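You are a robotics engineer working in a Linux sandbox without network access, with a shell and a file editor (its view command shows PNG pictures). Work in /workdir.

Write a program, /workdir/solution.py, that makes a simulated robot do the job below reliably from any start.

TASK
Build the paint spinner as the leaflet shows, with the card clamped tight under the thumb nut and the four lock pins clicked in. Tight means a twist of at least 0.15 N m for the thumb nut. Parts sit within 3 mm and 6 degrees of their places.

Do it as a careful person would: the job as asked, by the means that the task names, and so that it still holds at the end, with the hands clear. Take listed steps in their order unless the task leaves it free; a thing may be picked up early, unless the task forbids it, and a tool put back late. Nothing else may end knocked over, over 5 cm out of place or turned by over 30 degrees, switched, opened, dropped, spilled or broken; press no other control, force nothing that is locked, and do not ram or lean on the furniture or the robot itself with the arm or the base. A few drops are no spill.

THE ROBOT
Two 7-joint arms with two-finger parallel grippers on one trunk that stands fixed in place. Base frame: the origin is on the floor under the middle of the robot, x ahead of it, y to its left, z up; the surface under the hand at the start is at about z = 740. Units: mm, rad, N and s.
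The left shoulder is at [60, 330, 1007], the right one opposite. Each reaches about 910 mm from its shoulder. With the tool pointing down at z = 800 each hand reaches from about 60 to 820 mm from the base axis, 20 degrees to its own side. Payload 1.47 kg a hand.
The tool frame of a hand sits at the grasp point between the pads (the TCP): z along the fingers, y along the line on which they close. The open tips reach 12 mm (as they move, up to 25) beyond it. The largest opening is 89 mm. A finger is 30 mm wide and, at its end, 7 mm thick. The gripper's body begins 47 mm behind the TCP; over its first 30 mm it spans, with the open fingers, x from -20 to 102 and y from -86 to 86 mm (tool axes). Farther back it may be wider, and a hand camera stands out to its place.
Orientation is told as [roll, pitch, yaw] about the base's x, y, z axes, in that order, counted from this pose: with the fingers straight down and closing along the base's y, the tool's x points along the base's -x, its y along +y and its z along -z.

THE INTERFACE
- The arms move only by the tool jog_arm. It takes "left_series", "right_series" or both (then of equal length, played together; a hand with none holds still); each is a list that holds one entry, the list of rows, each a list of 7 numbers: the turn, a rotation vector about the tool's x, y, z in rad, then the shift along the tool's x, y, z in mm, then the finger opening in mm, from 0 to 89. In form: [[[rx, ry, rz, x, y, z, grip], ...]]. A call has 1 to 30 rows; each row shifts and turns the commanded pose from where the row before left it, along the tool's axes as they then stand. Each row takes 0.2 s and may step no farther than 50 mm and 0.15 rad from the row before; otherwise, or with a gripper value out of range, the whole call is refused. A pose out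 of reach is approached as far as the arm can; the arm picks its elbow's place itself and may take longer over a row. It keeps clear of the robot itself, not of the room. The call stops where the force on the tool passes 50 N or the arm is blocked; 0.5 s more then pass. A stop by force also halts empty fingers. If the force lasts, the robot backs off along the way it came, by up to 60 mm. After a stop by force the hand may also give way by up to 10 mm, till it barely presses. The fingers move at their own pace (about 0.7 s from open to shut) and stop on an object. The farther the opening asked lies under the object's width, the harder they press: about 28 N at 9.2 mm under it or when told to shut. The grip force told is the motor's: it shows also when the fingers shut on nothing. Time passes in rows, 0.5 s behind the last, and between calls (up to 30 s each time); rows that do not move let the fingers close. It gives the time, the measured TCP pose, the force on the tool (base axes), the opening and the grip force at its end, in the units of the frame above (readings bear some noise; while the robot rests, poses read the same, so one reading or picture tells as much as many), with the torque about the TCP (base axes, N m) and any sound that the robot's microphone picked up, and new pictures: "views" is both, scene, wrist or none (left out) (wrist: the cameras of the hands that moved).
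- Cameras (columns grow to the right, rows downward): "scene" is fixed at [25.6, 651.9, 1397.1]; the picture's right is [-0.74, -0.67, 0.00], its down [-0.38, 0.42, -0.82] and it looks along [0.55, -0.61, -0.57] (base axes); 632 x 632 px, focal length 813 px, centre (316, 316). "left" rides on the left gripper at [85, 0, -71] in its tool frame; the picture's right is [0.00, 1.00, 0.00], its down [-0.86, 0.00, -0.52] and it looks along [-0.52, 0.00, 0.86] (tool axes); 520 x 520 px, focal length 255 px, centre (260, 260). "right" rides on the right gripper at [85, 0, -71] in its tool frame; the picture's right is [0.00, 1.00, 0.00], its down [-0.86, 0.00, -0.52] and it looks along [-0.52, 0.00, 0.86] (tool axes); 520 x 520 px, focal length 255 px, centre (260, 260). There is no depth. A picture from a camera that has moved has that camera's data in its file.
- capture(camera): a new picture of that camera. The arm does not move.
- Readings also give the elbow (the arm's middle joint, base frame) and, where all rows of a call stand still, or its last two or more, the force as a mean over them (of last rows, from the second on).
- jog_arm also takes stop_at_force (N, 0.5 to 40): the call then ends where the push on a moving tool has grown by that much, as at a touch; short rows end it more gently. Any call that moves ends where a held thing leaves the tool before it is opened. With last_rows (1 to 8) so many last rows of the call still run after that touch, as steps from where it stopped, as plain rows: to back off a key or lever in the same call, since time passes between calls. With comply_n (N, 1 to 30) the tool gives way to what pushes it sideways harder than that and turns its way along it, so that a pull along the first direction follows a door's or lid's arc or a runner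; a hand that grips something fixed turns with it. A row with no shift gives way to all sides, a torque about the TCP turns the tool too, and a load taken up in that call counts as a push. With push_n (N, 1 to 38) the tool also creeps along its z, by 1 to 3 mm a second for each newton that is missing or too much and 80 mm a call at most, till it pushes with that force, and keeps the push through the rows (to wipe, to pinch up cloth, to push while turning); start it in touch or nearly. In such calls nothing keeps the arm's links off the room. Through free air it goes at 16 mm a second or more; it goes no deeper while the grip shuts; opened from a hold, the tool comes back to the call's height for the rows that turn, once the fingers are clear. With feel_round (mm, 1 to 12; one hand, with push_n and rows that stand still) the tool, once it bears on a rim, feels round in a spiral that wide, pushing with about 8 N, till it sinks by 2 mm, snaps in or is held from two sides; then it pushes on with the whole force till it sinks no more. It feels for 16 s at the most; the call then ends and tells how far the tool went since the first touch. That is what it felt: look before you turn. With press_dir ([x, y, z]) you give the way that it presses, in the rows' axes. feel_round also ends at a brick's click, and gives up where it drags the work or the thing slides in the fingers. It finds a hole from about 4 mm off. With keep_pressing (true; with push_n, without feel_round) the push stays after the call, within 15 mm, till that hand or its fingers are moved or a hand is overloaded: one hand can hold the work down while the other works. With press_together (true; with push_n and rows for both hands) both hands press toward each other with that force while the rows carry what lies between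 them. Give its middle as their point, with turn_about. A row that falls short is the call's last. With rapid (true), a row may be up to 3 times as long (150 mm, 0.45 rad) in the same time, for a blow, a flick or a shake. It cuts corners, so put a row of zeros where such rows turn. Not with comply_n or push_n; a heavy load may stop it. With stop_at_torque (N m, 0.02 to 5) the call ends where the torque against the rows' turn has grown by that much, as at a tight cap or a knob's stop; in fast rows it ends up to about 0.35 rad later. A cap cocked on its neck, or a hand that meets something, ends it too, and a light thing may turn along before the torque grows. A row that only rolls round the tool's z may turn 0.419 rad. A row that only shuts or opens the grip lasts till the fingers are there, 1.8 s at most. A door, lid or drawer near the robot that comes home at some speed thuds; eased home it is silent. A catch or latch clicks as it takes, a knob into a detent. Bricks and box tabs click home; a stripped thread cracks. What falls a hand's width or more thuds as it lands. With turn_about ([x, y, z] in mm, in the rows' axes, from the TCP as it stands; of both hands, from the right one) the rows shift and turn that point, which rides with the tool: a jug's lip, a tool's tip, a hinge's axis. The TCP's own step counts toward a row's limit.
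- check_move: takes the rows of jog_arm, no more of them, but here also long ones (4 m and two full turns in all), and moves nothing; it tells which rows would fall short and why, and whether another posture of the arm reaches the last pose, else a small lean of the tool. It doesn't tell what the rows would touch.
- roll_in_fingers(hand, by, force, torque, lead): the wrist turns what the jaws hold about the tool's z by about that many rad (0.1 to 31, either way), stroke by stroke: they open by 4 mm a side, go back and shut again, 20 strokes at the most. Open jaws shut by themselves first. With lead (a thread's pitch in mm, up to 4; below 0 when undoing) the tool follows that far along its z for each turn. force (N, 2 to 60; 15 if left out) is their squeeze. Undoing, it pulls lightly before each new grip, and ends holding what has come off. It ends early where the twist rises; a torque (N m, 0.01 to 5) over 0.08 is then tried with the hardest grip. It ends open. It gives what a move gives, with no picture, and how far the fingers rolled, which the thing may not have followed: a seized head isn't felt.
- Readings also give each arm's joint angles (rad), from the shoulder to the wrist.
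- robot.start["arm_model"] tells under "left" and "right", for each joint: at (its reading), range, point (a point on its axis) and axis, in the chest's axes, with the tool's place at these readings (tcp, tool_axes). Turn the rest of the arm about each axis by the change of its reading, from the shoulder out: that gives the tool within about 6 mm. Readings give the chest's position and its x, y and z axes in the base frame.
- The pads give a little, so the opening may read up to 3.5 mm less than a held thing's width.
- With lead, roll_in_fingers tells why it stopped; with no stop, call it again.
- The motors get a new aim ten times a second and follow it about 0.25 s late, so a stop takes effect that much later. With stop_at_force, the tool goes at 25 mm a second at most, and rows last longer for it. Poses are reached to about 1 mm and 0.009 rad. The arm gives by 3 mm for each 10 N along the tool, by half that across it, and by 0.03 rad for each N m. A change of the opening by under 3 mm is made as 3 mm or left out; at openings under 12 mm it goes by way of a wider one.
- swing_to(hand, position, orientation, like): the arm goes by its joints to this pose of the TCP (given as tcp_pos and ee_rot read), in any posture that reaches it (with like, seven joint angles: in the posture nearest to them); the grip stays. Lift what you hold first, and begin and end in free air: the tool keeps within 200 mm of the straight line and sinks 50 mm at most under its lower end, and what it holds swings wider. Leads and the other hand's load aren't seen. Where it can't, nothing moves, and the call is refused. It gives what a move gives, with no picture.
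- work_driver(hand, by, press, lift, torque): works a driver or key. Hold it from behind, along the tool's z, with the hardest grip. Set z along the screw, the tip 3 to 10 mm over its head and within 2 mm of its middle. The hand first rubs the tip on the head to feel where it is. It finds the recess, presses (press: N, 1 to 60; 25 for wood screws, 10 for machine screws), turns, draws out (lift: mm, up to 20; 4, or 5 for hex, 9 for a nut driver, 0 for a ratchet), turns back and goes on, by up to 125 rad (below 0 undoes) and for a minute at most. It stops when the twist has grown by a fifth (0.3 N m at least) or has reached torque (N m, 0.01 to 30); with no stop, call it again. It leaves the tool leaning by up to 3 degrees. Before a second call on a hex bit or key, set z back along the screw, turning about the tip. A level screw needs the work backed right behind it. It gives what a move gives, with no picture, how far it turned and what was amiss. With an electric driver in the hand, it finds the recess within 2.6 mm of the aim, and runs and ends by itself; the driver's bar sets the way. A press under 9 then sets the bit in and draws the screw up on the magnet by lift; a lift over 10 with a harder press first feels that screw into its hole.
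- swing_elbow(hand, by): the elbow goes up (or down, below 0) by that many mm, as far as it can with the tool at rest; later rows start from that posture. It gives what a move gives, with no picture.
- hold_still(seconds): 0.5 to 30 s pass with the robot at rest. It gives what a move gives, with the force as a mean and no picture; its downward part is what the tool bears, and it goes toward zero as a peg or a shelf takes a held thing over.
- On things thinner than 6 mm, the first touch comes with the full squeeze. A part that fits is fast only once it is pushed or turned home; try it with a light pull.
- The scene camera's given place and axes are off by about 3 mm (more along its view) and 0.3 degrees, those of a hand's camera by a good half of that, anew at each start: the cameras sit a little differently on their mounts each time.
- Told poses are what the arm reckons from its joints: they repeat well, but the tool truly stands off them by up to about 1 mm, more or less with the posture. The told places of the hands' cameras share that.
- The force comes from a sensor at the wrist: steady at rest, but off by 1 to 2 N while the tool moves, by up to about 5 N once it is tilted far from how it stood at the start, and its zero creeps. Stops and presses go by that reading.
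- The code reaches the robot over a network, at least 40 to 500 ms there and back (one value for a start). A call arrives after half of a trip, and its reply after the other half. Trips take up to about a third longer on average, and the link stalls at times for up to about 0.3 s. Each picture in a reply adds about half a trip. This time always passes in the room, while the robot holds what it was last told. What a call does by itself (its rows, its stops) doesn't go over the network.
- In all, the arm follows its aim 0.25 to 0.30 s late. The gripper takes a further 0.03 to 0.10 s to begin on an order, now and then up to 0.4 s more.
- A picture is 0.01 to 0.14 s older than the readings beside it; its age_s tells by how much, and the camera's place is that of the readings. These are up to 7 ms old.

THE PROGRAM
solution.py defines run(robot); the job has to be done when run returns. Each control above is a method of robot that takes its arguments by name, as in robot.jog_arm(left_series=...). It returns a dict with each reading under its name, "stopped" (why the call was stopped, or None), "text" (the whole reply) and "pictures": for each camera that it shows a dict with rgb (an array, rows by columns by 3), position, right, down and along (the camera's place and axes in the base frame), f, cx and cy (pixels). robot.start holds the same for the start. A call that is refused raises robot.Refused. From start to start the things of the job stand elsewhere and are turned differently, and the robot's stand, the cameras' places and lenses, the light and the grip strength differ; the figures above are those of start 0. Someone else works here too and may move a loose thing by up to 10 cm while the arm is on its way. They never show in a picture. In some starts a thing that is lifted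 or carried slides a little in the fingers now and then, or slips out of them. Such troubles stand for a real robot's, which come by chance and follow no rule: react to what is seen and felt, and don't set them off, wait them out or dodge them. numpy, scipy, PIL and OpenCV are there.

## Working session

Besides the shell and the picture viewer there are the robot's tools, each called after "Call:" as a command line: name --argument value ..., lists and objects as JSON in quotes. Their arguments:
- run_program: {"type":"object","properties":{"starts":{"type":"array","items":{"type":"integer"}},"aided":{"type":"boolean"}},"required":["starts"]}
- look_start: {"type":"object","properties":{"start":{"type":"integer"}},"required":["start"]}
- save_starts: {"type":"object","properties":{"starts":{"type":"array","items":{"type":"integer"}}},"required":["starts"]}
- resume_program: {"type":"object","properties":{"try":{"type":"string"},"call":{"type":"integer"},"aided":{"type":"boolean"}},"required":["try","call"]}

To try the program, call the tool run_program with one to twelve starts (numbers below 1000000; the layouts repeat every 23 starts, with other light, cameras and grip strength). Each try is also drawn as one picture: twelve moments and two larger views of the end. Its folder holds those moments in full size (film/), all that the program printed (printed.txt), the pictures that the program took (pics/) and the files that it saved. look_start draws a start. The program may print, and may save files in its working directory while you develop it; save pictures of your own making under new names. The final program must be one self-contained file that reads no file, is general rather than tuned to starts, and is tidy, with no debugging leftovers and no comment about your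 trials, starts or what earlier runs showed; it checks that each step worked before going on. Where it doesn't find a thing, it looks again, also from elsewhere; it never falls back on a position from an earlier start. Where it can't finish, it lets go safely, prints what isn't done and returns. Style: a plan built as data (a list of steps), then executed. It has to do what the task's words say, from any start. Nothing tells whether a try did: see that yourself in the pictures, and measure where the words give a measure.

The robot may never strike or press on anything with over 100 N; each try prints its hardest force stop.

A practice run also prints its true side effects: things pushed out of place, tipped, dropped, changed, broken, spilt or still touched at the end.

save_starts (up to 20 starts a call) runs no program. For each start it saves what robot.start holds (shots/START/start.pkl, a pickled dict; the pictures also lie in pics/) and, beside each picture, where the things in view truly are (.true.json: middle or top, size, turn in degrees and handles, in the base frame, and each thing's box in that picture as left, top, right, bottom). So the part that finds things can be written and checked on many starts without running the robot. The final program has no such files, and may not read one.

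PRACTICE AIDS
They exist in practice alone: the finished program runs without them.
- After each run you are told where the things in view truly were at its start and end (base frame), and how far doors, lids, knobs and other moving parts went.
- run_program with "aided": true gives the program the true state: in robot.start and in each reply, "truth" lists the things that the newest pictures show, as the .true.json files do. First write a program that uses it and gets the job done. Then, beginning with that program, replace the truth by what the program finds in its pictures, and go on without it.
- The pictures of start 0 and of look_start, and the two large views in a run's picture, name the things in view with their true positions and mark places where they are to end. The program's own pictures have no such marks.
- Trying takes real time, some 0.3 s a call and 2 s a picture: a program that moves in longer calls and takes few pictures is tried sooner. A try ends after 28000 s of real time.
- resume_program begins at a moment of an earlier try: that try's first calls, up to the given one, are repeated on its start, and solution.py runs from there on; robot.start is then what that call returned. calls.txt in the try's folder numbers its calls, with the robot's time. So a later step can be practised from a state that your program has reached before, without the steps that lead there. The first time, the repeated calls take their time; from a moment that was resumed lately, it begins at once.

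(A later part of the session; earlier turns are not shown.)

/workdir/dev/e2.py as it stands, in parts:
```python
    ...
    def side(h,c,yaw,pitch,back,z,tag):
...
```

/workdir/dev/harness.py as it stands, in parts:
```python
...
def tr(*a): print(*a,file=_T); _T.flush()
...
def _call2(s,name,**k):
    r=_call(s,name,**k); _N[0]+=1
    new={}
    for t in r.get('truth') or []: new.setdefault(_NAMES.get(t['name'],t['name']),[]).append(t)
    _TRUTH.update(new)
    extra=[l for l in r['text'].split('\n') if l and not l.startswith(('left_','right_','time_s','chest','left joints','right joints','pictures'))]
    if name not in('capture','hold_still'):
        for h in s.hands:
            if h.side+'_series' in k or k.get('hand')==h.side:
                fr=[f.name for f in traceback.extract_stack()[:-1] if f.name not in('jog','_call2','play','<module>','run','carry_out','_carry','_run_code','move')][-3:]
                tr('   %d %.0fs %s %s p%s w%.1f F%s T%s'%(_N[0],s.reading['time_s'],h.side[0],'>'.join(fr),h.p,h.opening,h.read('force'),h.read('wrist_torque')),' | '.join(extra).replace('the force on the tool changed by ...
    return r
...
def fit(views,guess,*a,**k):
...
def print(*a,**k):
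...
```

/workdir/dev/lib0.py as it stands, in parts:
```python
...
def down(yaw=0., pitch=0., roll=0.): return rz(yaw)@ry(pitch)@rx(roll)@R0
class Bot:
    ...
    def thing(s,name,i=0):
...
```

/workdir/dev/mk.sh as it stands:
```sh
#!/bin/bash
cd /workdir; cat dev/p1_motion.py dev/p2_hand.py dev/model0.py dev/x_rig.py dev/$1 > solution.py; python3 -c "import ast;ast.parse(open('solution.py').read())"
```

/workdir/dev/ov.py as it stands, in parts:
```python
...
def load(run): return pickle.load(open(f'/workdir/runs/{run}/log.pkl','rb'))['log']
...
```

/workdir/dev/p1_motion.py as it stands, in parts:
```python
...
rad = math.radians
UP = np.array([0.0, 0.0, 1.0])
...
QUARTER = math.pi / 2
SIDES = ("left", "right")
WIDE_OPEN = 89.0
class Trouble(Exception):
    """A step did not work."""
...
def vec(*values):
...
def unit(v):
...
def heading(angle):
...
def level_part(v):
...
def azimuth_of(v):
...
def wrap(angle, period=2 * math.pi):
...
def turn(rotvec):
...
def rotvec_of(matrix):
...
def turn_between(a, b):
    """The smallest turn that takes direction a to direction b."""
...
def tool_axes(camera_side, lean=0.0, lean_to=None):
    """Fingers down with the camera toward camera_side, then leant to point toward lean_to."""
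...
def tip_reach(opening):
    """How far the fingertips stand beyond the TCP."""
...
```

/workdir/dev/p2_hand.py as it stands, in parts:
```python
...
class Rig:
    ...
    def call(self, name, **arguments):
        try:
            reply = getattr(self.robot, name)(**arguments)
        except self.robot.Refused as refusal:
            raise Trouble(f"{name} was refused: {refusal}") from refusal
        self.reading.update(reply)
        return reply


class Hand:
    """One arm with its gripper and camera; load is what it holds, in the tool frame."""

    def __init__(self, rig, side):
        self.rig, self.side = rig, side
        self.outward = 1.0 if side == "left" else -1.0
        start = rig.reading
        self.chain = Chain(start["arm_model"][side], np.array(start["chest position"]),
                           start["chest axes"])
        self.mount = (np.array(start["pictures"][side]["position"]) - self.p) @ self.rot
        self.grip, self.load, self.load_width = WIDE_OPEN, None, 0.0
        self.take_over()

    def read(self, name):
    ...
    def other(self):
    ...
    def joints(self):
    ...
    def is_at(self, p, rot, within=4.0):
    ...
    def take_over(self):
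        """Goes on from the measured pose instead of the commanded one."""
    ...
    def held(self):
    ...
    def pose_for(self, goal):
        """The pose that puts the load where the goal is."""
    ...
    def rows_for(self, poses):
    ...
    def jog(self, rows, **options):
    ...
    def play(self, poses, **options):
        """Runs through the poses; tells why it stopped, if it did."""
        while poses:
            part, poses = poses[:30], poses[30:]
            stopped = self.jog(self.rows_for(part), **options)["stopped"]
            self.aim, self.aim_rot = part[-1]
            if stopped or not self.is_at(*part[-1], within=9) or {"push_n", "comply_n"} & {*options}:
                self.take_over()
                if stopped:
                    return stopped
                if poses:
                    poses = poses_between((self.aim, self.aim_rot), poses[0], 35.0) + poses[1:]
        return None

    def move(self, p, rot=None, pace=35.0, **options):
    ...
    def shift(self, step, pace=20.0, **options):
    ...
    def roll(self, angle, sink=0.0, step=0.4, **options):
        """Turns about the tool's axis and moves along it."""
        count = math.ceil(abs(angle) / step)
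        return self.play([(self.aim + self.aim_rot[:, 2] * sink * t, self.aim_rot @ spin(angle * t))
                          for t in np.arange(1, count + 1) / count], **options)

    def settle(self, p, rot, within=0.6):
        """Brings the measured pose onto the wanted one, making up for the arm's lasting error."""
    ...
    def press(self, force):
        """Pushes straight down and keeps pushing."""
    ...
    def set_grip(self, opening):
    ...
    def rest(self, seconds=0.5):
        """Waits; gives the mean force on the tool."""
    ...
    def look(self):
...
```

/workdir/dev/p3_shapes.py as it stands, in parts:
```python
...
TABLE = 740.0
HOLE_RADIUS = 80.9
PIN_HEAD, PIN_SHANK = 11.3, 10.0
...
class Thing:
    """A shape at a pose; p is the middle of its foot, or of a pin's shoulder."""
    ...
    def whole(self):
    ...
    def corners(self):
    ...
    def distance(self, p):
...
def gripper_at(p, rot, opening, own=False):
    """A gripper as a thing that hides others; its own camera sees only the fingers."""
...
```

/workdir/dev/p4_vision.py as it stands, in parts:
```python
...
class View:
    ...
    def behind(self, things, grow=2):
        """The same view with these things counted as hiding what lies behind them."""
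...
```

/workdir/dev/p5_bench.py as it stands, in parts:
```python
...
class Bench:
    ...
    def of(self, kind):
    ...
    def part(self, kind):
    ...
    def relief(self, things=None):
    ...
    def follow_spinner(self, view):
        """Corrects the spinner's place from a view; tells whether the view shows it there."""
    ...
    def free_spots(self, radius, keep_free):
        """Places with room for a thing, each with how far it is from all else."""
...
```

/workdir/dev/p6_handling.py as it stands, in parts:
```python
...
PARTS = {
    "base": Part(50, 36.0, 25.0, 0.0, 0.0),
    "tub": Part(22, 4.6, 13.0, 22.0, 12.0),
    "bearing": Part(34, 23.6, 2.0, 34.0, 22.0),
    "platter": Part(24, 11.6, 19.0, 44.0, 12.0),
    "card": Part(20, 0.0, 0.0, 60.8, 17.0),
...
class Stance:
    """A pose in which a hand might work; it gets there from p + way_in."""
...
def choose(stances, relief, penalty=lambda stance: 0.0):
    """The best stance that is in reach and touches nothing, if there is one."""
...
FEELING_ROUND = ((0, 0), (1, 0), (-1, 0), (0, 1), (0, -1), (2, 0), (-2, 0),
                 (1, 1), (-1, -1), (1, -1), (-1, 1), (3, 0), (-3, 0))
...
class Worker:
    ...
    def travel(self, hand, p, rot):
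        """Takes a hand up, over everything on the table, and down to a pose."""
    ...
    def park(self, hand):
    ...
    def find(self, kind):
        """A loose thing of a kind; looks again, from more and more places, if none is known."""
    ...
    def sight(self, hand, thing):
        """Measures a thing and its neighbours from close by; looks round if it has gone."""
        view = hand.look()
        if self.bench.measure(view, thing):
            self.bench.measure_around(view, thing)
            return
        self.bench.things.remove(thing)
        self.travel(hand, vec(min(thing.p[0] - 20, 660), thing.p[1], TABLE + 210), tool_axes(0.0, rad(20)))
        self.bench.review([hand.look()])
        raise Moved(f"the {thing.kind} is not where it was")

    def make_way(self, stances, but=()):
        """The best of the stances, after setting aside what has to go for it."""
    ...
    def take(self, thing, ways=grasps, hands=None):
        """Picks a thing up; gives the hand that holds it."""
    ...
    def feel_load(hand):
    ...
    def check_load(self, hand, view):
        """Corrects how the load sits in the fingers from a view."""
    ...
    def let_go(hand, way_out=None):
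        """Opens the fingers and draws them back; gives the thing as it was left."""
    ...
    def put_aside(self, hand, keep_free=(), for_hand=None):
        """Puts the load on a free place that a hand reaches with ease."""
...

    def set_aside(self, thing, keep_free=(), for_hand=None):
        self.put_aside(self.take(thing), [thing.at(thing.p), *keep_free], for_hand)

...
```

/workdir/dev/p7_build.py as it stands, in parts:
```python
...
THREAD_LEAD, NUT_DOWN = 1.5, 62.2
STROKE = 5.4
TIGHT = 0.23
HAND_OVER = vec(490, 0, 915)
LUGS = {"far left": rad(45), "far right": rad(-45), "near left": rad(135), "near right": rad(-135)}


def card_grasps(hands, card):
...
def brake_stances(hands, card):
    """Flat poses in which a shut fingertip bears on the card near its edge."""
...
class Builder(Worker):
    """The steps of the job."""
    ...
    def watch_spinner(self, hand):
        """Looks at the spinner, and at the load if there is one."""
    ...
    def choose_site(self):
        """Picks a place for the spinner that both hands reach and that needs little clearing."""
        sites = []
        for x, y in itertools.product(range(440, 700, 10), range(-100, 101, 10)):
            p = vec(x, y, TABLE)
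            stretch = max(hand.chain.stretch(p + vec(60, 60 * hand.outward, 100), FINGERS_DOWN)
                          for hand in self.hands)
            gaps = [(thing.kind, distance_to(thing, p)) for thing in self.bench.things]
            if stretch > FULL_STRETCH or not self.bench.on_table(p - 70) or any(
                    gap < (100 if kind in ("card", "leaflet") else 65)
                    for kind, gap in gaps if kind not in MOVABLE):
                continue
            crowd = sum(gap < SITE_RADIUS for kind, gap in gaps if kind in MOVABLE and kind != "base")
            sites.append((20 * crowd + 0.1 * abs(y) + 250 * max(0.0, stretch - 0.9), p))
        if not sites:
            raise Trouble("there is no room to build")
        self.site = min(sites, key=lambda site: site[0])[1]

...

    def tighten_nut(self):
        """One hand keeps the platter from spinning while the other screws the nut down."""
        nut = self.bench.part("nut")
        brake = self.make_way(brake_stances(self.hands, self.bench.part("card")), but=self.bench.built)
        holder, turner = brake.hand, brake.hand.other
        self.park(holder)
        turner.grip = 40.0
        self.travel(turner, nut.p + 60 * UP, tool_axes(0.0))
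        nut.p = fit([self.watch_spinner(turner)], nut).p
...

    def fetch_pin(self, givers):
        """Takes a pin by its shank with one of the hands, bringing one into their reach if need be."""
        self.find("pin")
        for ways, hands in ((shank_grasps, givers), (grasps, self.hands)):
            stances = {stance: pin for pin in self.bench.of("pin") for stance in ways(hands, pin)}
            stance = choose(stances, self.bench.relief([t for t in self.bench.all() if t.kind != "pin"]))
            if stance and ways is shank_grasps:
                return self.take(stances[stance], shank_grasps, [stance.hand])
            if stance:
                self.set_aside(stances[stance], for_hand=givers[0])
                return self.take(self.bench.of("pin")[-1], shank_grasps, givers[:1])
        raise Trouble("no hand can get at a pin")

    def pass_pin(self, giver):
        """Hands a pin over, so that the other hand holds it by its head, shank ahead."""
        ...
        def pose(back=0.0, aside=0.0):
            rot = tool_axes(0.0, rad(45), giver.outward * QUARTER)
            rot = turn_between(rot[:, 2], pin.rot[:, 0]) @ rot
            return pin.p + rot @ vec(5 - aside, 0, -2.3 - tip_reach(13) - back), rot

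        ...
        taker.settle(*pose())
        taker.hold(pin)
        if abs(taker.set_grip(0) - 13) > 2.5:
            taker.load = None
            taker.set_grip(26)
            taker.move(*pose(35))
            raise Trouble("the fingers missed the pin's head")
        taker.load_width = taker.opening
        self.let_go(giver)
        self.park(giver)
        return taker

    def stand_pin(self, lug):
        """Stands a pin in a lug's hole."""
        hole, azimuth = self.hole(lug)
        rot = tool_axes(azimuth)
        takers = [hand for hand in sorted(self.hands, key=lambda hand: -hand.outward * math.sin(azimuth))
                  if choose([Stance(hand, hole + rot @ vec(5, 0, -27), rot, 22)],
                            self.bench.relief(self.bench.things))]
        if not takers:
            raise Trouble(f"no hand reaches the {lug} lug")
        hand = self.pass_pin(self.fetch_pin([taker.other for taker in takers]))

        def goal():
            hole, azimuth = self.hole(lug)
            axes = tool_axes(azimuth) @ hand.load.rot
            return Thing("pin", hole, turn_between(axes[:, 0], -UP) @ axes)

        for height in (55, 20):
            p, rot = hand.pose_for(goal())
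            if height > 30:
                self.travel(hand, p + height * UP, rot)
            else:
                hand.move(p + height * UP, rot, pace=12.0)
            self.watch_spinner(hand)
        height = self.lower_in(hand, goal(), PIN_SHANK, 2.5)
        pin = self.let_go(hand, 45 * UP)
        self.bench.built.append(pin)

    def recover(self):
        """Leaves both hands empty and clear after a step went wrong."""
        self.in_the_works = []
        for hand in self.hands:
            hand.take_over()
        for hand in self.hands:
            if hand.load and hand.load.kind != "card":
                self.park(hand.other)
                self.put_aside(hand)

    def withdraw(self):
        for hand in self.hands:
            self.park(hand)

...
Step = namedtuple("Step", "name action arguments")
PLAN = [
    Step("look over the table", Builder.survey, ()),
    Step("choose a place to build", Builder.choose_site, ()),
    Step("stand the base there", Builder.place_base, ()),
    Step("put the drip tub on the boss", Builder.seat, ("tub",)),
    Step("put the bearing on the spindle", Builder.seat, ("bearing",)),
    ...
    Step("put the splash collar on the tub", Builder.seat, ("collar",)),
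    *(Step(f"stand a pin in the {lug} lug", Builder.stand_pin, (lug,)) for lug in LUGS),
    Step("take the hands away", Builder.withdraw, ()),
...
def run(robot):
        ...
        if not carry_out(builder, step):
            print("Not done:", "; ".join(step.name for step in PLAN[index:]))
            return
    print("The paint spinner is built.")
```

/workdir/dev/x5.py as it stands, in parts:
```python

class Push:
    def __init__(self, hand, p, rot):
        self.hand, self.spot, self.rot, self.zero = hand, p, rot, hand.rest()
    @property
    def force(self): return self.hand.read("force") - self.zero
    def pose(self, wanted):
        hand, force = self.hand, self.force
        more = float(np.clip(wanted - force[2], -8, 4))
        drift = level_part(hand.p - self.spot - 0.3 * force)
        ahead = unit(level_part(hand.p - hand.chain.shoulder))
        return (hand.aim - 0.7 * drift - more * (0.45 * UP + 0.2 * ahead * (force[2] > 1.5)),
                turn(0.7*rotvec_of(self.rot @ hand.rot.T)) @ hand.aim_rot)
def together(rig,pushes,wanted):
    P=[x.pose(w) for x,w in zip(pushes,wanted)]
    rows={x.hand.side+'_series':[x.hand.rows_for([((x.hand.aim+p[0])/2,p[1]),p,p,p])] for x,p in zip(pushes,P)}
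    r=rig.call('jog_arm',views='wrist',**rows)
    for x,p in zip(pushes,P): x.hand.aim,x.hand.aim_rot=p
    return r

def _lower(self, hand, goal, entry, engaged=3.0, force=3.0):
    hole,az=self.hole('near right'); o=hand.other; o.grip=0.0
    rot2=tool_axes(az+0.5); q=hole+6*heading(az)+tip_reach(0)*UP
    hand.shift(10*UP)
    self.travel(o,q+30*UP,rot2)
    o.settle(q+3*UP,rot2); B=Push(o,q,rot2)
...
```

```bash
cd /workdir; python3 - <<'E'
import re
def sub(f,a,b,n=1):
    s=open(f).read(); assert s.count(a)>=1,(f,a); open(f,'w').write(s.replace(a,b) if n==0 else s.replace(a,b,n))
f='dev/p2_hand.py'
sub(f,'''        self.reading.update(reply)
        return reply
''','''        self.reading.update(reply)
        if reply.get("stopped"):
            for hand in self.hands:
                hand.take_over()
        return reply

    def move_together(self, stops):
        """Takes both hands a short way to their stops at once; gives the reply."""
        series = {}
        for hand, (p, rot) in stops.items():
            count = 4
            poses = [(hand.aim + (p - hand.aim) * min(1, row / count), rot) for row in range(1, count + 3)]
            series[hand.side + "_series"] = [hand.rows_for(poses)]
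        for hand, stop in stops.items():
            hand.aim, hand.aim_rot = stop
        return self.call("jog_arm", **series)
''')
sub(f,'''            stopped = self.jog(self.rows_for(part), **options)["stopped"]
            self.aim, self.aim_rot = part[-1]
            if stopped or not self.is_at(*part[-1], within=9) or {"push_n", "comply_n"} & {*options}:
                self.take_over()
                if stopped:
                    return stopped
                if poses:
''','''            stopped = self.jog(self.rows_for(part), **options)["stopped"]
            if stopped:
                return stopped
            self.aim, self.aim_rot = part[-1]
            if not self.is_at(*part[-1], within=9) or {"push_n", "comply_n"} & {*options}:
                self.take_over()
                if poses:
''')
s=open(f).read()
s+='''

class Push:
    """A hand that is to bear straight down on the spot right under it.

    Under load the arm gives way upward and away from its shoulder; the aims make up for both.
    """

    def __init__(self, hand):
        self.hand, self.zero = hand, hand.rest()
        self.spot, self.rot = hand.p, hand.rot

    @property
    def force(self):
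        return self.hand.read("force") - self.zero

    def aim_for(self, wanted):
        """The next aim on the way to a push of that many newtons."""
        hand, force = self.hand, self.force
        more = np.clip(wanted - force[2], -8, 4)
        drift = level_part(hand.p - self.spot - 0.3 * force)
        give = 0.55 * UP + 0.2 * unit(level_part(hand.p - hand.chain.shoulder)) * (force[2] > 1.5)
        return hand.aim - 0.7 * drift - more * give, turn(0.7 * rotvec_of(self.rot @ hand.rot.T)) @ hand.aim_rot
'''
open(f,'w').write(s)
sub('dev/harness.py',"""tr('   %d %.0fs %s %s p%s w%.1f F%s T%s'%(_N[0],s.reading['time_s'],h.side[0],'>'.join(fr),h.p,h.opening,h.read('force'),h.read('wrist_torque')),""","""tr('   %d %.0fs %s %s p%s w%.1f F%s T%s q%s'%(_N[0],s.reading['time_s'],h.side[0],'>'.join(fr),h.p,h.opening,h.read('force'),h.read('wrist_torque'),np.round(h.joints,1)),""")
E
grep -n "stopped" dev/p*.py; grep -h "stopped\|short\|out of reach" runs/019_start*/trace.txt | sed 's/.*\] //' | sed 's/[0-9.]\+/N/g' | cut -c1-100 | sort | uniq -c
```

```text
dev/p2_hand.py:18:        if reply.get("stopped"):
dev/p2_hand.py:119:        """Runs through the poses; tells why it stopped, if it did."""
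dev/p2_hand.py:122:            stopped = self.jog(self.rows_for(part), **options)["stopped"]
dev/p2_hand.py:123:            if stopped:
dev/p2_hand.py:124:                return stopped
dev/p7_build.py:236:            stopped = turner.roll(STROKE, sink, stop_at_torque=0.08)
dev/p7_build.py:242:            if stopped:
     42 stopped in row N (left hand): F; 
     24 stopped in row N (right hand): F; 
```

```bash
cd /workdir; python3 - <<'E'
def sub(f,a,b):
    s=open(f).read(); assert s.count(a)==1,(f,a,s.count(a)); open(f,'w').write(s.replace(a,b))
def between(f,a,b,new):
    s=open(f).read(); i=s.index(a); j=s.index(b,i); open(f,'w').write(s[:i]+new+s[j:])
f='dev/p7_build.py'
sub(f,'TIGHT = 0.23\n','TIGHT, TIGHT_ENOUGH = 0.2, 0.175\nOFF_WALL = 8.0\nHARDEST_PUSH = 44.0\n')
sub(f,'p + vec(60, 60 * hand.outward, 100)','p + vec(65, 65 * hand.outward, 100)')
sub(f,'''        view = hand.look()
        if hand.load:
            self.check_load(hand, view)
        if not self.bench.follow_spinner(view):''','''        other = hand.other
        view = hand.look().behind([gripper_at(other.p, other.rot, other.opening)], grow=4)
        if hand.load:
            self.check_load(hand, view)
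        if not self.bench.follow_spinner(view):''')
between(f,'    def tighten_nut(self):','    def fetch_pin(','''    def watch_nut(self, hand):
        """Measures the nut on the stud, and gives it."""
        view, nut = self.watch_spinner(hand), self.bench.part("nut")
        seen = fit([view], nut, (2, 2, 8, 0, 0, 0), (12, 6, 3, 2))
        if seen.quality < 0.35:
            raise Trouble("the nut is not to be seen on the stud")
        nut.p = seen.p
        return nut

    def tighten_nut(self):
        """One hand keeps the platter from spinning while the other screws the nut down."""
        brake = self.make_way(brake_stances(self.hands, self.bench.part("card")), but=self.bench.built)
        holder, turner = brake.hand, brake.hand.other
        self.park(holder)
        turner.grip = 40.0
        self.travel(turner, self.bench.part("nut").p + 60 * UP, tool_axes(0.0))
        nut = self.watch_nut(turner)
        brake = self.make_way(brake_stances([holder], self.bench.part("card")), but=self.bench.built)
        holder.grip = 0.0
        self.travel(holder, brake.p + brake.way_in, brake.rot)
        holder.move(brake.p + 5 * UP, pace=6.0, stop_at_force=4.0)
        self.run_down(turner, brake, nut)
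        twist = 0.0
        for push in (9.0, 12.0, 15.0):
            if twist < TIGHT:
                twist = max(twist, self.pull_tight(turner, brake, nut, push))
        holder.shift(brake.way_in)
        turner.shift(45 * UP)
        self.park(holder)
        if self.watch_nut(turner).p[2] > TABLE + NUT_DOWN + 2.5 or twist < TIGHT_ENOUGH:
            raise Trouble("the nut is not tight")

    @staticmethod
    def grip_nut(turner, brake, nut):
        """Takes hold of the nut, then sets the brake lightly on the card."""
        if abs(turner.set_grip(0) - PARTS["nut"].width) > 2.5:
            raise Trouble("the fingers missed the nut")
        brake.hand.shift(-10 * UP, pace=1.0, stop_at_force=2.0)

    def run_down(self, turner, brake, nut):
        """Turns the nut stroke by stroke till it bears on the card."""
        sense = np.sign(turner.chain.axes[6] @ turner.chain.tool[:, 2])
        turner.roll(-sense * turner.joints[6] - STROKE / 2)
        home = turner.aim_rot
        for _ in range(16):
            turner.settle(nut.p + (3 + tip_reach(32)) * UP, home, within=0.5)
            self.grip_nut(turner, brake, nut)
            brake.hand.shift(-2 * UP)
            sink = min(THREAD_LEAD * STROKE / (2 * math.pi), nut.p[2] - TABLE - NUT_DOWN)
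            stopped = turner.roll(STROKE, sink, stop_at_torque=0.08)
            turned = rotvec_of(home.T @ turner.rot)[2] % (2 * math.pi) if stopped else STROKE
            nut.p[2] -= sink * turned / STROKE
            brake.hand.move(brake.p + 5 * UP)
            turner.set_grip(40)
            turner.roll(-turned)
            if stopped:
                return

    def pull_tight(self, turner, brake, nut, push):
        """Turns the nut on in small steps against a firm brake; gives the twist that it reached."""
        sense = np.sign(turner.chain.axes[6] @ turner.chain.tool[:, 2])
        across = wrap(azimuth_of(turner.aim_rot[:, 1]) - azimuth_of(brake.rot[:, 2]) - 0.25, math.pi)
        turner.roll(wrap(across + sense * turner.joints[6], math.pi) - sense * turner.joints[6])
        middle = nut.p + (3 + tip_reach(32)) * UP
        turner.settle(middle, turner.aim_rot)
        turner.rest(1.0)
        slack = turner.read("wrist_torque")[2]
        self.grip_nut(turner, brake, nut)
        turner.shift(-3 * UP)
        brake.hand.press(push)
        twists = [0.0]
        while len(twists) < 14 and min(twists[-2:]) < TIGHT:
            turner.roll(0.08 if twists[-1] < 0.11 else 0.05)
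            turner.rest()
            twists.append(turner.read("wrist_torque")[2] - slack)
        brake.hand.move(brake.p + 8 * UP)
        turner.settle(middle, turner.aim_rot)
        turner.set_grip(40)
        return max(map(min, twists, twists[1:]))

    # ---- the lock pins

    def hole(self, lug):
        """A lug's hole, and the tool axes with which fingers fit beside the collar's wall there."""
        collar = self.bench.part("collar")
        azimuth = LUGS[lug] + wrap(collar.yaw, QUARTER)
        spared = np.clip(np.clip(azimuth, -2.05, 2.05) - azimuth, -0.3, 0.3)
        return (vec(*collar.p[:2], TABLE + PARTS["pin"].seat) + HOLE_RADIUS * heading(azimuth),
                tool_axes(azimuth + spared))

    def pin_in(self, lug):
        hole = self.hole(lug)[0]
        return next((thing for thing in self.bench.built
                     if thing.kind == "pin" and thing.distance(hole) < 10), None)

''')
sub(f,'''    def fetch_pin(self, givers):
        """Takes a pin by its shank with one of the hands, bringing one into their reach if need be."""
        self.find("pin")
        for ways, hands in ((shank_grasps, givers), (grasps, self.hands)):''','''    def fetch_pin(self, hand):
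        """Takes a pin by its shank, first bringing one into the hand's reach if need be."""
        self.find("pin")
        for ways, hands in ((shank_grasps, [hand]), (grasps, self.hands)):''')
sub(f,'''                return self.take(stances[stance], shank_grasps, [stance.hand])
            if stance:
                self.set_aside(stances[stance], for_hand=givers[0])
                return self.take(self.bench.of("pin")[-1], shank_grasps, givers[:1])''','''                return self.take(stances[stance], shank_grasps, [hand])
            if stance:
                self.set_aside(stances[stance], for_hand=hand)
                return self.take(self.bench.of("pin")[-1], shank_grasps, [hand])''')
sub(f,'vec(5 - aside, 0,','vec(OFF_WALL - aside, 0,')
between(f,'''        self.let_go(giver)
        self.park(giver)''','    def withdraw(','''        self.let_go(giver)
        self.park(giver)

    def touch_lug(self, hand, lug):
        """Sets shut fingertips on a lug, or on the pin in it, ready to push."""
        hole, rot = self.hole(lug)
        offset = OFF_WALL * rot[:, 0] + tip_reach(0) * UP
        hand.grip = 22.0
        if not hand.is_at(hole + offset + 40 * UP, rot, within=15):
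            self.travel(hand, hole + offset + 40 * UP, rot)
        view, pin = self.watch_spinner(hand), self.pin_in(lug)
        top = self.hole(lug)[0]
        if pin:
            seen = fit([view], pin, (1, 1, 2, 0.02, 0.02, 0), (8, 5, 3, 2, 2))
            if seen.quality < 0.3:
                self.bench.built.remove(pin)
                raise Trouble(f"the {lug} pin is not in its hole")
            top = vec(*top[:2], pin.p[2] + PIN_HEAD)
        hand.set_grip(0)
        hand.settle(top + offset + 3 * UP, rot)
        push = Push(hand)
        if not hand.shift(-8 * UP, pace=0.5, stop_at_force=1.5):
            raise Trouble(f"the fingers missed the {lug} lug")
        return push

    def bear_down(self, push, brace, force, lowest):
        """Pushes till a force, a height or a snap, the brace keeping the tub from tipping; then eases off."""
        for _ in range(30):
            now = push.force[2]
            if now > force or push.hand.p[2] < lowest:
                break
            reply = self.rig.move_together({push.hand: push.aim_for(now + (4 if 1 < now < 38 else 2.5)),
                                            brace.hand: brace.aim_for(0.5 * now + 2.5)})
            if reply["stopped"] or "snap" in reply["text"]:
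                break
        self.rig.move_together({each.hand: (each.hand.p, each.rot) for each in (push, brace)})

    def stand_pin(self, hand, lug):
        """Starts the pin that a hand holds in a lug's hole; gives the brace on the opposite lug."""
        def pose():
            hole, rot = self.hole(lug)
            axes = rot @ hand.load.rot
            return hand.pose_for(Thing("pin", hole, turn_between(axes[:, 0], -UP) @ axes))

        p, rot = pose()
        self.travel(hand, p + 55 * UP, rot)
        brace = self.touch_lug(hand.other, OPPOSITE[lug])
        self.watch_spinner(hand)
        hand.move(pose()[0] + 20 * UP, pace=12.0)
        self.watch_spinner(hand)
        p, rot = pose()
        for along, across in FEELING_ROUND:
            hand.settle(p + rot @ vec(along, across, 0) + (PIN_SHANK + 2) * UP, rot)
            push = Push(hand)
            self.bear_down(push, brace, 15.0, p[2] + 5.5)
            self.feel_load(hand)
            if hand.p[2] < p[2] + PIN_SHANK - 2:
                self.bench.built.append(self.let_go(hand, 30 * UP))
                return brace
            hand.shift(4 * UP, pace=2.0)
        raise Trouble("the pin does not go in")

    def lock(self, lug):
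        """Puts a pin in a lug and presses it till it clicks."""
        hand = self.hands[SIDES.index(lug.split()[1])]
        if self.pin_in(lug):
            brace = self.touch_lug(hand.other, OPPOSITE[lug])
        else:
            if not hand.load:
                self.pass_pin(self.fetch_pin(hand.other))
            brace = self.stand_pin(hand, lug)
        push = self.touch_lug(hand, lug)
        pin, home = self.pin_in(lug), self.hole(lug)[0][2]
        self.bear_down(push, brace, HARDEST_PUSH, home + PIN_HEAD + tip_reach(0) - 1.5)
        pin.p[2] = max(home, hand.p[2] - tip_reach(0) - PIN_HEAD)
        for each in self.hands:
            each.shift(40 * UP)
        if pin.p[2] > home + 1.8:
            raise Trouble("the pin has not clicked in")

    # ---- after troubles, and at the end

    def recover(self):
        """Frees the hands after a step went wrong; what can't be put down as it lay stays in them."""
        self.in_the_works = []
        for hand in self.hands:
            hand.take_over()
            if hand.load and hand.opening < hand.load_width - 3:
                hand.load = None
            if not hand.load and hand.opening > hand.grip + 2:
                hand.set_grip(min(hand.opening + 10, WIDE_OPEN))
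        for hand in self.hands:
            if hand.load and hand.load.rot[2, 2] < -0.5:
                self.park(hand.other)
                self.put_aside(hand)

    def give_up(self):
        """Puts down what the hands hold and takes them away, as far as that works."""
        loaded = [hand for hand in self.hands if hand.load]
        for action, arguments in (Builder.recover, ()), *((Builder.lay_down, (hand,)) for hand in loaded), (Builder.withdraw, ()):
            try:
                action(self, *arguments)
            except Trouble as trouble:
                print(trouble)

''')
sub(f,'''"near right": rad(-135)}
''','''"near right": rad(-135)}
OPPOSITE = dict(zip(LUGS, reversed(LUGS)))
''')
sub(f,'''Step(f"stand a pin in the {lug} lug", Builder.stand_pin, (lug,))''','''Step(f"click a pin into the {lug} lug", Builder.lock, (lug,))''')
sub(f,'''            print("Not done:", "; ".join(step.name for step in PLAN[index:]))
''','''            builder.give_up()
            print("Not done:", "; ".join(step.name for step in PLAN[index:]))
''')
f='dev/p6_handling.py'
sub(f,'''    def set_aside(self, thing''','''    def lay_down(self, hand):
        """Lowers a load, however it is held, till it touches a free part of the table."""
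        if not hand.load:
            return
        height = TABLE + max(hand.load.whole().corners()[:, 2].max(), tip_reach(19)) + 8
        stance = choose([Stance(hand, vec(*xy, height), tool_axes(0.0), 30, 0.05 * hand.held().distance(vec(*xy, 0)))
                         for xy, _ in self.bench.free_spots(70, self.keep_free)], self.bench.relief())
        if not stance:
            raise Trouble(f"there is no room for the {hand.load.kind}")
        self.park(hand.other)
        self.travel(hand, stance.p, stance.rot)
        hand.shift(-12 * UP, pace=1.5, stop_at_force=2.0)
        self.let_go(hand)

    def set_aside(self, thing''')
sub('dev/p2_hand.py','count = math.ceil(abs(angle) / step)','count = max(1, math.ceil(abs(angle) / step))')
E
cat > dev/x4.py <<'E'

_rest=Hand.rest
def _rest2(h,seconds=0.5):
    r=_rest(h,seconds)
    if traceback.extract_stack()[-2].name=='pull_tight':
        tr('      twist',h.read('wrist_torque'),'holder',h.other.read('force'),h.other.p)
    return r
Hand.rest=_rest2
E
cat dev/x4.py >> dev/harness.py
python3 dev/mk.py --resume 019_start3 8
```

```text
resume 019_start3 call 248
1963 lines
```

Call:
resume_program --try "019_start3" --call 248 --aided true

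```text
start 3: the program ran to its end; ended at 949 s after 446 calls; force stops 0; side effects: none; picture: runs/029_start3/film.png
truly, at the start (base frame, mm): spinner base middle [607.0, 115.0, 768.0], turned -11.0 degrees; drip tub middle [703.0, 304.0, 755.0], turned 2.0 degrees; thrust bearing middle [575.0, 447.0, 745.0], turned 50.0 degrees; spinner platter middle [499.0, 383.0, 757.0], turned 90.0 degrees; spin card middle [475.0, -138.0, 759.0], turned -118.0 degrees; splash collar middle [658.0, -142.0, 759.0], turned -32.0 degrees; thumb nut middle [526.0, -66.0, 747.0], turned -161.0 degrees; lock pin middle [383.0, 213.0, 747.0], turned 134.0 degrees; lock pin middle [368.0, -270.0, 747.0], turned 7.0 degrees; lock pin middle [708.0, 107.0, 747.0], turned -7.0 degrees; lock pin middle [393.0, 87.0, 747.0], turned -147.0 degrees; platter rest middle [455.0, 225.0, 749.0], turned -90.0 degrees; card rest middle [475.0, -138.0, 749.0], turned -118.0 degrees; pin holder middle [455.0, 50.0, 748.0], turned -90.0 degrees
truly, at the end (base frame, mm): drip tub middle [558.0, 52.0, 777.0], turned 0.0 degrees; spinner platter middle [558.0, 51.0, 801.0], turned -65.0 degrees; spin card middle [558.0, 50.0, 802.0], turned 107.0 degrees; splash collar middle [558.0, 52.0, 807.0], turned 0.0 degrees; thumb nut middle [558.0, 51.0, 810.0], turned 25.0 degrees; lock pin middle [615.0, -6.0, 797.0], turned 45.0 degrees; lock pin middle [419.0, -232.0, 747.0], turned 90.0 degrees; lock pin middle [501.0, 109.0, 798.0], turned 44.0 degrees; lock pin middle [616.0, 108.0, 797.0], turned -45.0 degrees; card rest middle [475.0, -141.0, 749.0], turned -117.0 degrees; pin holder middle [455.0, 50.0, 748.0], turned -90.0 degrees; platter rest middle [455.0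, 225.0, 749.0], turned -90.0 degrees
[550] click a pin into the near left lug: no hand can get at it
[571] click a pin into the near left lug: no hand can get at it
Traceback (most recent call last):
  File "solution.py", line 1949, in run
    _run(robot)
    ~~~~^^^^^^^
  File "solution.py", line 1856, in run
    if not carry_out(builder, step):
           ~~~~~~~~~^^^^^^^^^^^^^^^
  File "solution.py", line 1920, in carry_out
    ok=_carry_out(b,step)
  File "solution.py", line 1846, in carry_out
    step.action(builder, *step.arguments)
    ~~~~~~~~~~~^^^^^^^^^^^^^^^^^^^^^^^^^^
  File "solution.py", line 1774, in lock
    self.pass_pin(self.fetch_pin(hand.other))
                  ~~~~~~~~~~~~~~^^^^^^^^^^^^
  File "solution.py", line 1670, in fetch_pin
    return self.take(self.bench.of("pin")[-1], shank_grasps, [hand])
                     ~~~~~~~~~~~~~~~~~~~~^^^^
IndexError: list index out of range

calls 694 time 948.8
```

```bash
cd /workdir; T=runs/029_start3/trace.txt; grep "==\|!!\|twist\|heard\|watch_nut" $T | cut -c1-170; grep "run_down>roll" $T | cut -c1-180 | sed 's/F\[[^]]*\]//' | sed -n '1~3p'; awk '/STEP 12/,0' $T | grep -v "^  look" | cut -c1-150 | sed 's/T\[[^]]*\]//' | head -70
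```

```text
== STEP 8 tighten the thumb nut (call 248)
     fit watch_nut nut p[557.52  50.95 811.84] moved [-0.63 -0.1  -1.16] turned 0.0 tilt 0.0 q0.61 err [-0.5 -1.1 -0.9] tilt0
      twist [ 0.01  0.03 -0.01] holder [ 0.1 -0.3  0.7] [559.1 115.7 820.4]
      twist [-0.29  0.03  0.05] holder [1.  1.5 9.2] [560.6 115.2 813.5]
      twist [-0.22  0.    0.09] holder [1.3 1.4 8.9] [560.8 115.2 813.4]
      twist [-0.24  0.01  0.13] holder [2.5 1.1 8.9] [561.1 115.  813.6]
      twist [-0.25  0.03  0.11] holder [2.9 1.  8.6] [561.4 115.1 813.6]
      twist [-0.18  0.01  0.15] holder [3.6 0.6 8.2] [561.6 115.2 813.5]
      twist [-0.21  0.01  0.15] holder [ 4.3 -0.2  8.2] [561.9 115.2 813.6]
      twist [-0.22  0.01  0.13] holder [3.6 0.1 9.7] [562.1 115.2 813.4]
      twist [-0.22  0.04  0.18] holder [4.3 0.1 8.8] [562.4 115.3 813.2]
      twist [-0.14  0.01  0.19] holder [ 4.8 -0.2  8.9] [562.6 115.5 813.4]
      twist [-0.1   0.06  0.19] holder [ 4.9 -0.1  8.6] [562.5 115.6 813.2]
     fit watch_nut nut p[557.93  50.65 801.33] moved [ 0.85  0.16 -1.28] turned 0.0 tilt 0.0 q0.65 err [-0.1 -0.3 -1.4] tilt0
== end 8 ok=True call 355 t=456 real 332
== STEP 9 put the splash collar on the tub (call 355)
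== end 9 ok=True call 380 t=488 real 41
== STEP 10 click a pin into the far left lug (call 380)
   451 590s l lock>bear_down>move_together p[621.4 114.  831.7] w0.0 F[ 3.7 -0.9 19.8] T[-0.09  0.1   0.03] q[ 0.8  0.7 -0.5  1.6  0.4  1.   0.9] heard: snap
   451 590s r lock>bear_down>move_together p[496.3 -12.4 820.1] w0.0 F[-1.9 -1.4 15. ] T[ 0.02 -0.06  0.07] q[ 0.4  0.4  0.3  1.9 -0.2  0.8  2.8] heard: snap
== end 10 ok=True call 454 t=594 real 437
== STEP 11 click a pin into the far right lug (call 454)
   525 699s l lock>bear_down>move_together p[498.  116.1 820. ] w0.0 F[ 0.5 -0.3 12.1] T[ 0.08  0.09 -0.05] q[ 0.9  0.3 -0.5  2.2  0.2  0.7  2.4] heard: snap
   525 699s r lock>bear_down>move_together p[620.1 -13.5 831.9] w0.0 F[ 2.4  0.2 14. ] T[ 0.08 -0.04 -0.04] q[ 0.6  0.7 -0.1  1.4  0.1  1.   1.3] heard: snap
== end 11 ok=True call 528 t=703 real 527
== STEP 12 click a pin into the near left lug (call 528)
!! click a pin into the near left lug: no hand can get at it
!! click a pin into the near left lug: no hand can get at it
   656 894s l lock>bear_down>move_together p[496.  115.8 833.2] w0.0 F[ 2.5 -2.1 14.1] T[-0.11 -0.04  0.  ] q[ 1.2  0.3 -0.8  2.2  0.3  0.8  2.3] heard: snap
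   656 894s r lock>bear_down>move_together p[619.9 -13.  832.1] w0.0 F[0.1 1.  7.8] T[ 0.15  0.04 -0.03] q[ 0.5  0.7 -0.   1.4  0.   1.   1.3] heard: snap
== end 12 ok=True call 659 t=898 real 368
== STEP 13 click a pin into the near right lug (call 659)
   254 301s r tighten_nut>run_down>roll p[557.4  51.7 873.3] w38.8  T[0.   0.02 0.  ] q[ 3.  -1.3 -1.6  1.4 -1.3  1.6 -2.6] 
   273 331s r tighten_nut>run_down>roll p[557.6  51.3 836.8] w32.4  T[-0.09  0.02  0.02] q[ 3.1 -1.1 -2.   1.4 -1.   1.3  2.7] 
   284 351s r tighten_nut>run_down>roll p[557.7  51.2 836.3] w40.4  T[0.02 0.07 0.  ] q[ 3.  -1.4 -1.6  1.4 -1.4  1.6 -2.6] 
   295 372s r tighten_nut>run_down>roll p[558.1  50.7 833.2] w32.4  T[-0.13 -0.03  0.01] q[ 3.1 -1.1 -2.   1.4 -1.   1.3  2.7] 
   305 392s r tighten_nut>run_down>roll p[557.9  50.5 831.5] w40.0  T[0.   0.02 0.  ] q[ 3.  -1.4 -1.6  1.4 -1.4  1.6 -2.6] 
   317 413s r tighten_nut>run_down>roll p[557.8  52.4 830.7] w32.4  T[ 0.14  0.08 -0.02] q[ 3.  -1.3 -1.7  1.4 -1.3  1.5 -0.8] stopped in row 7 (right hand): the t
== STEP 12 click a pin into the near left lug (call 528)
   529 708s l take>park>travel p[500.3 420.4 960.1] w0.0 F[ 0.2 -0.7  0.4]  q[ 0.6 -0.1 -0.8  2.1 -0.1  1.1 -0.2] 
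   530 712s r set_aside>take>travel p[ 363.2 -270.7  820.4] w22.8 F[ 0.1 -0.2 -0.7]  q[ 0.4 -0.3 -0.2  2.8 -0.1  0.6  0.2] 
   531 713s r set_aside>take>travel p[ 362.9 -270.5  798.7] w22.8 F[ 0.4 -0.4 -0.4]  q[ 0.4 -0.2 -0.2  2.8 -0.1  0.5  0.2] 
     fit measure pin p[ 368.4  -270.03  746.6 ] moved [0.63 1.   0.  ] turned 1.7 tilt 0.0 q0.98 err [-0.2 -0.1 -0.4] tilt90 dyaw 0.3
     fit measure pin p[ 368.4  -270.03  746.6 ] moved [ 0.07 -0.24  0.  ] turned 1.7 tilt 0.0 q0.98 err [-0.2 -0.1 -0.4] tilt90 dyaw 0.3
   534 716s r set_aside>take>settle p[ 362.4 -270.6  798.2] w22.8 F[ 0.4 -0.3 -0.5]  q[ 0.4 -0.2 -0.2  2.8 -0.1  0.5  0.1] 
   535 716s r set_aside>take>settle p[ 362.3 -270.6  798.2] w22.8 F[ 0.2 -0.3 -0.5]  q[ 0.4 -0.2 -0.2  2.8 -0.1  0.5  0.1] 
   536 717s r set_aside>take>settle p[ 362.9 -270.7  798.2] w22.8 F[ 0.  -0.1 -0.9]  q[ 0.4 -0.2 -0.2  2.8 -0.1  0.5  0.1] 
   537 718s r set_aside>take>settle p[ 362.9 -271.8  797.9] w22.8 F[ 0.  -0.2 -0.9]  q[ 0.4 -0.2 -0.2  2.8 -0.1  0.5  0.1] 
   538 720s r fetch_pin>set_aside>take p[ 362.7 -269.5  766.1] w22.8 F[ 0.1 -0.1 -0.5]  q[ 0.4 -0.1 -0.2  2.8 -0.   0.4  0.1] 
   539 721s r set_aside>take>settle p[ 363.  -270.3  767.5] w22.8 F[ 0.   0.  -0.9]  q[ 0.4 -0.1 -0.2  2.8 -0.1  0.4  0.1] 
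   540 722s r set_aside>take>set_grip p[ 363.  -270.3  767.4] w14.0 F[ 0.2  0.2 -0.8]  q[ 0.4 -0.1 -0.2  2.8 -0.1  0.4  0.1] 
   541 723s r set_aside>take>shift p[ 362.9 -270.6  789. ] w14.0 F[ 0.1 -0.1 -0.8]  q[ 0.4 -0.2 -0.2  2.8 -0.1  0.5  0.1] 
   542 725s r put_aside>set_down>travel p[ 430.1 -327.7  796.5] w14.0 F[ 0.1  0.2 -0.9]  q[ 0.3  0.  -0.3  2.6 -0.   0.5  0. ] 
     fit <genexpr> pin p[ 434.81 -327.47  775.81] moved [-0.22 -0.13  0.03] turned 0.0 tilt 0.4 q1.00 err [-0.8 -0.5 -0.2] tilt90 dyaw -66.1
     fit <genexpr> pin p[ 435.7  -327.48  776.82] moved [ 0.67 -0.14  1.03] turned 1.1 tilt 1.3 q1.00 err [ 0.1 -0.5  0.8] tilt90 dyaw -66.2
   545 727s r put_aside>set_down>settle p[ 431.2 -328.5  775.2] w14.0 F[ 0.  -0.2 -0.7]  q[ 0.3  0.1 -0.3  2.6  0.1  0.4 -0. ] 
   546 728s r put_aside>set_down>settle p[ 431.4 -328.   775.8] w14.0 F[-0.1 -0.4 -1.1]  q[ 0.3  0.1 -0.3  2.6  0.1  0.4 -0. ] 
   547 729s r put_aside>set_down>settle p[ 431.  -327.6  775.9] w14.0 F[ 0.1  0.  -0.9]  q[ 0.3  0.1 -0.3  2.6  0.   0.5 -0. ] 
   548 731s r put_aside>set_down>shift p[ 431.1 -327.2  767.3] w14.0 F[ 0.  -0.1 -0.3]  q[ 0.3  0.1 -0.3  2.6  0.1  0.4 -0. ] stop
   549 732s r set_down>let_go>set_grip p[ 431.1 -327.2  767.3] w23.6 F[ 0.2  0.  -0.6]  q[ 0.3  0.1 -0.3  2.6  0.1  0.4 -0. ] 
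   550 733s r set_down>let_go>shift p[ 430.9 -327.   807.5] w23.6 F[ 0.4 -0.2 -0.8]  q[ 0.3 -0.  -0.3  2.6 -0.   0.6  0. ] 
!! click a pin into the near left lug: no hand can get at it
   551 736s r take>park>travel p[ 501.  -419.7  959.5] w23.6 F[ 0.6  0.  -0.9]  q[ 0.2 -0.1 -0.4  2.1 -0.   1.1 -0.2] 
   552 742s l set_aside>take>travel p[703.1 106.7 797.8] w22.8 F[ 0.7 -0.7  0.2]  q[ 0.7  1.1 -0.8  1.1  0.7  1.2  3.1] 
     fit measure pin p[708.8  105.69 746.6 ] moved [ 0.66 -0.34  0.  ] turned 0.3 tilt 0.0 q1.00 err [ 0.2 -1.2 -0.4] tilt90 dyaw 0.4
     fit measure pin p[708.8  105.69 746.6 ] moved [-0.02  0.36  0.  ] turned 0.3 tilt 0.0 q1.00 err [ 0.2 -1.2 -0.4] tilt90 dyaw 0.4
   555 744s l set_aside>take>settle p[703.2 106.9 798.3] w22.8 F[ 0.6 -0.3  0.4]  q[ 0.8  1.1 -0.8  1.1  0.7  1.2  3.1] 
   556 745s l set_aside>take>settle p[703.4 105.9 797.8] w22.8 F[ 0.7 -0.4  0.7]  q[ 0.7  1.1 -0.8  1.1  0.7  1.2  3.1] 
   557 747s l fetch_pin>set_aside>take p[704.  106.2 766.2] w22.8 F[ 0.6 -0.3  0.4]  q[ 0.7  1.1 -0.7  1.1  0.7  1.2  3. ] 
   558 748s l set_aside>take>set_grip p[704.  106.1 766.3] w14.0 F[ 0.3 -0.3  0.9]  q[ 0.7  1.1 -0.7  1.1  0.7  1.2  3. ] 
   559 749s l set_aside>take>shift p[704.1 107.3 788.6] w14.0 F[ 0.8 -0.2  0. ]  q[ 0.7  1.1 -0.7  1.1  0.7  1.2  3.1] 
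   560 756s l put_aside>set_down>travel p[ 507.1 -142.7  875.2] w14.0 F[ 0.6 -0.4  0.2]  q[ 1.1  0.7 -0.4  1.3  0.3  1.2  0.5] 
   561 759s l put_aside>set_down>travel p[ 421.3 -252.7  875. ] w14.0 F[0.7 0.  0.7]  q[ 1.   0.9 -0.1  1.   0.   1.3 -0.6] 
   562 760s l put_aside>set_down>travel p[ 421.4 -252.9  795.8] w14.0 F[ 0.4 -0.5  0.2]  q[ 1.1  1.  -0.1  1.1  0.1  1.1 -0.6] 
     fit <genexpr> pin p[ 421.12 -247.89  775.71] moved [0.06 0.08 0.03] turned 0.0 tilt 0.2 q0.96 err [-0.9  0.5 -0.3] tilt90 dyaw 69.2
     fit <genexpr> pin p[ 421.1  -248.76  776.72] moved [ 0.04 -0.79  1.04] turned 0.6 tilt 0.3 q1.00 err [-0.9 -0.4  0.7] tilt90 dyaw 69.0
   565 763s l put_aside>set_down>settle p[ 419.5 -253.   774.4] w14.0 F[ 0.6 -0.6  0.3]  q[ 1.1  1.  -0.1  1.1  0.1  1.  -0.6] 
   566 764s l put_aside>set_down>settle p[ 420.  -252.9  774.3] w14.0 F[ 0.5 -0.6  0.5]  q[ 1.1  1.  -0.1  1.1  0.1  1.1 -0.6] 
   567 764s l put_aside>set_down>settle p[ 419.9 -252.8  774.2] w14.0 F[ 0.6 -0.4  0.3]  q[ 1.1  1.  -0.1  1.1  0.1  1.1 -0.6] 
   568 765s l put_aside>set_down>settle p[ 419.8 -252.7  774. ] w14.0 F[ 0.9 -0.2  0.5]  q[ 1.1  1.  -0.1  1.1  0.1  1.  -0.6] 
   569 767s l put_aside>set_down>shift p[ 420.1 -252.9  766.1] w14.0 F[ 0.6 -0.3  1. ]  q[ 1.1  1.  -0.1  1.1  0.1  1.  -0.6] stopped
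   570 768s l set_down>let_go>set_grip p[ 420.1 -252.9  766. ] w24.4 F[ 0.5 -0.4  0.5]  q[ 1.1  1.  -0.1  1.1  0.1  1.  -0.6] 
   571 770s l set_down>let_go>shift p[ 420.  -252.5  806.2] w24.4 F[ 0.5 -0.3  0.3]  q[ 1.1  0.9 -0.1  1.1  0.1  1.1 -0.6] 
!! click a pin into the near left lug: no hand can get at it
   572 775s l take>park>travel p[502.8 419.4 962.5] w24.4 F[ 1.  -0.4  1. ]  q[ 0.5 -0.1 -0.7  2.1 -0.1  1.1 -0.2] 
   573 776s l take>park>travel p[502.7 418.8 962.2] w24.4 F[ 0.7 -0.4  0.6]  q[ 0.5 -0.1 -0.7  2.1 -0.1  1.1 -0.2] 
   574 778s r set_aside>take>travel p[ 430.6 -326.4  798.3] w23.6 F[-0.2 -0.1 -0.7]  q[ 0.3  0.  -0.3  2.6 -0.   0.5  0. ] 
     fit measure pin p[ 436.49 -326.16  746.6 ] moved [0.32 0.11 0.  ] turned 0.2 tilt 0.0 q1.00 err [-0.2 -0.2 -0.4] tilt90 dyaw -90.1
     fit measure pin p[ 436.49 -326.16  746.6 ] moved [-0.38  0.1   0.  ] turned 0.2 tilt 0.0 q1.00 err [-0.2 -0.2 -0.4] tilt90 dyaw -90.1
   577 782s r fetch_pin>set_aside>take p[ 431.  -326.5  767. ] w23.6 F[ 0.  -0.1 -0.9]  q[ 0.3  0.1 -0.3  2.6  0.1  0.4 -0. ] 
   578 783s r set_aside>take>set_grip p[ 431.  -326.5  766.9] w13.6 F[ 0.  -0.2 -0.6]  q[ 0.3  0.1 -0.3  2.6  0.1  0.4 -0. ] 
   579 784s r set_aside>take>shift p[ 430.1 -326.5  789. ] w13.6 F[ 0.3 -0.2 -1. ]  q[ 0.3  0.  -0.3  2.6  0.   0.5 -0. ] 
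   580 786s r put_aside>set_down>travel p[ 446.1 -408.5  796.4] w13.6 F[ 0.   0.2 -1. ]  q[ 0.2  0.1 -0.4  2.5  0.1  0.6 -0.2] 
     fit <genexpr> pin p[ 451.13 -408.1   776.03] moved [-0.16 -0.09  0.03] turned 0.0 tilt 0.0 q1.00 err [-0.5 -0.1  0. ] tilt90 dyaw -92.1
     fit <genexpr> pin p[ 451.75 -408.12  776.71] moved [ 0.47 -0.11  0.71] turned 0.9 tilt 0.9 q1.00 err [ 0.1 -0.1  0.7] tilt90 dyaw -92.3
   583 788s r put_aside>set_down>settle p[ 447.1 -408.3  775.6] w13.6 F[ 0.4 -0.2 -1.1]  q[ 0.2  0.1 -0.4  2.5  0.1  0.5 -0.3] 
   584 790s r put_aside>set_down>shift p[ 447.1 -408.7  766.5] w13.6 F[ 0.2 -0.1 -0.8]  q[ 0.2  0.2 -0.3  2.5  0.1  0.5 -0.3] stopped
   585 791s r set_down>let_go>set_grip p[ 447.1 -408.6  766.4] w23.2 F[ 0.  -0.1 -0.7]  q[ 0.2  0.2 -0.3  2.5  0.1  0.5 -0.3] 
   586 793s r set_down>let_go>shift p[ 446.9 -408.5  807. ] w23.2 F[ 0.   0.2 -0.8]  q[ 0.2  0.  -0.4  2.5  0.   0.6 -0.2] 
   587 797s r fetch_pin>take>travel p[ 417.6 -231.   798.6] w18.4 F[ 0.   0.1 -0.9]  q[ 0.4  0.  -0.1  2.6 -0.   0.5  1.8] 
     fit measure pin p[ 419.34 -248.21  746.6 ] moved [ 0.49 -0.5   0.  ] turned 0.2 tilt 0.0 q1.00 err [-0.7  0.1 -0.4] tilt90 dyaw -90.4
     fit measure pin p[ 419.34 -248.21  746.6 ] moved [-0.07  0.16  0.  ] turned 0.2 tilt 0.0 q1.00 err [-0.7  0.1 -0.4] tilt90 dyaw -90.4
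   590 799s r fetch_pin>take>settle p[ 418.9 -230.8  798.2] w18.4 F[ 0.3 -0.3 -0.9]  q[ 0.4  0.  -0.1  2.6 -0.   0.5  1.9] 
   591 800s r fetch_pin>take>settle p[ 419.2 -231.6  798. ] w18.4 F[ 0.2  0.  -0.6]  q[ 0.4  0.  -0.1  2.6  0.   0.5  1.8] 
   592 800s r fetch_pin>take>settle p[ 418.9 -231.5  798.4] w18.4 F[ 0.  -0.3 -1. ]  q[ 0.4  0.  -0.1  2.6 -0.   0.5  1.8] 
   593 802s r lock>fetch_pin>take p[ 418.5 -231.3  767.6] w18.4 F[-0.1 -0.3 -1.1]  q[ 0.4  0.1 -0.1  2.6  0.   0.4  1.8] 
   594 803s r fetch_pin>take>settle p[ 418.4 -231.3  767.7] w18.4 F[-0.2 -0.4 -1.1]  q[ 0.4  0.1 -0.1  2.6  0.   0.4  1.8] 
   595 804s r fetch_pin>take>settle p[ 419.9 -231.7  767. ] w18.4 F[-0.1 -0.4 -1. ]  q[ 0.4  0.1 -0.1  2.6  0.   0.4  1.8] 
```

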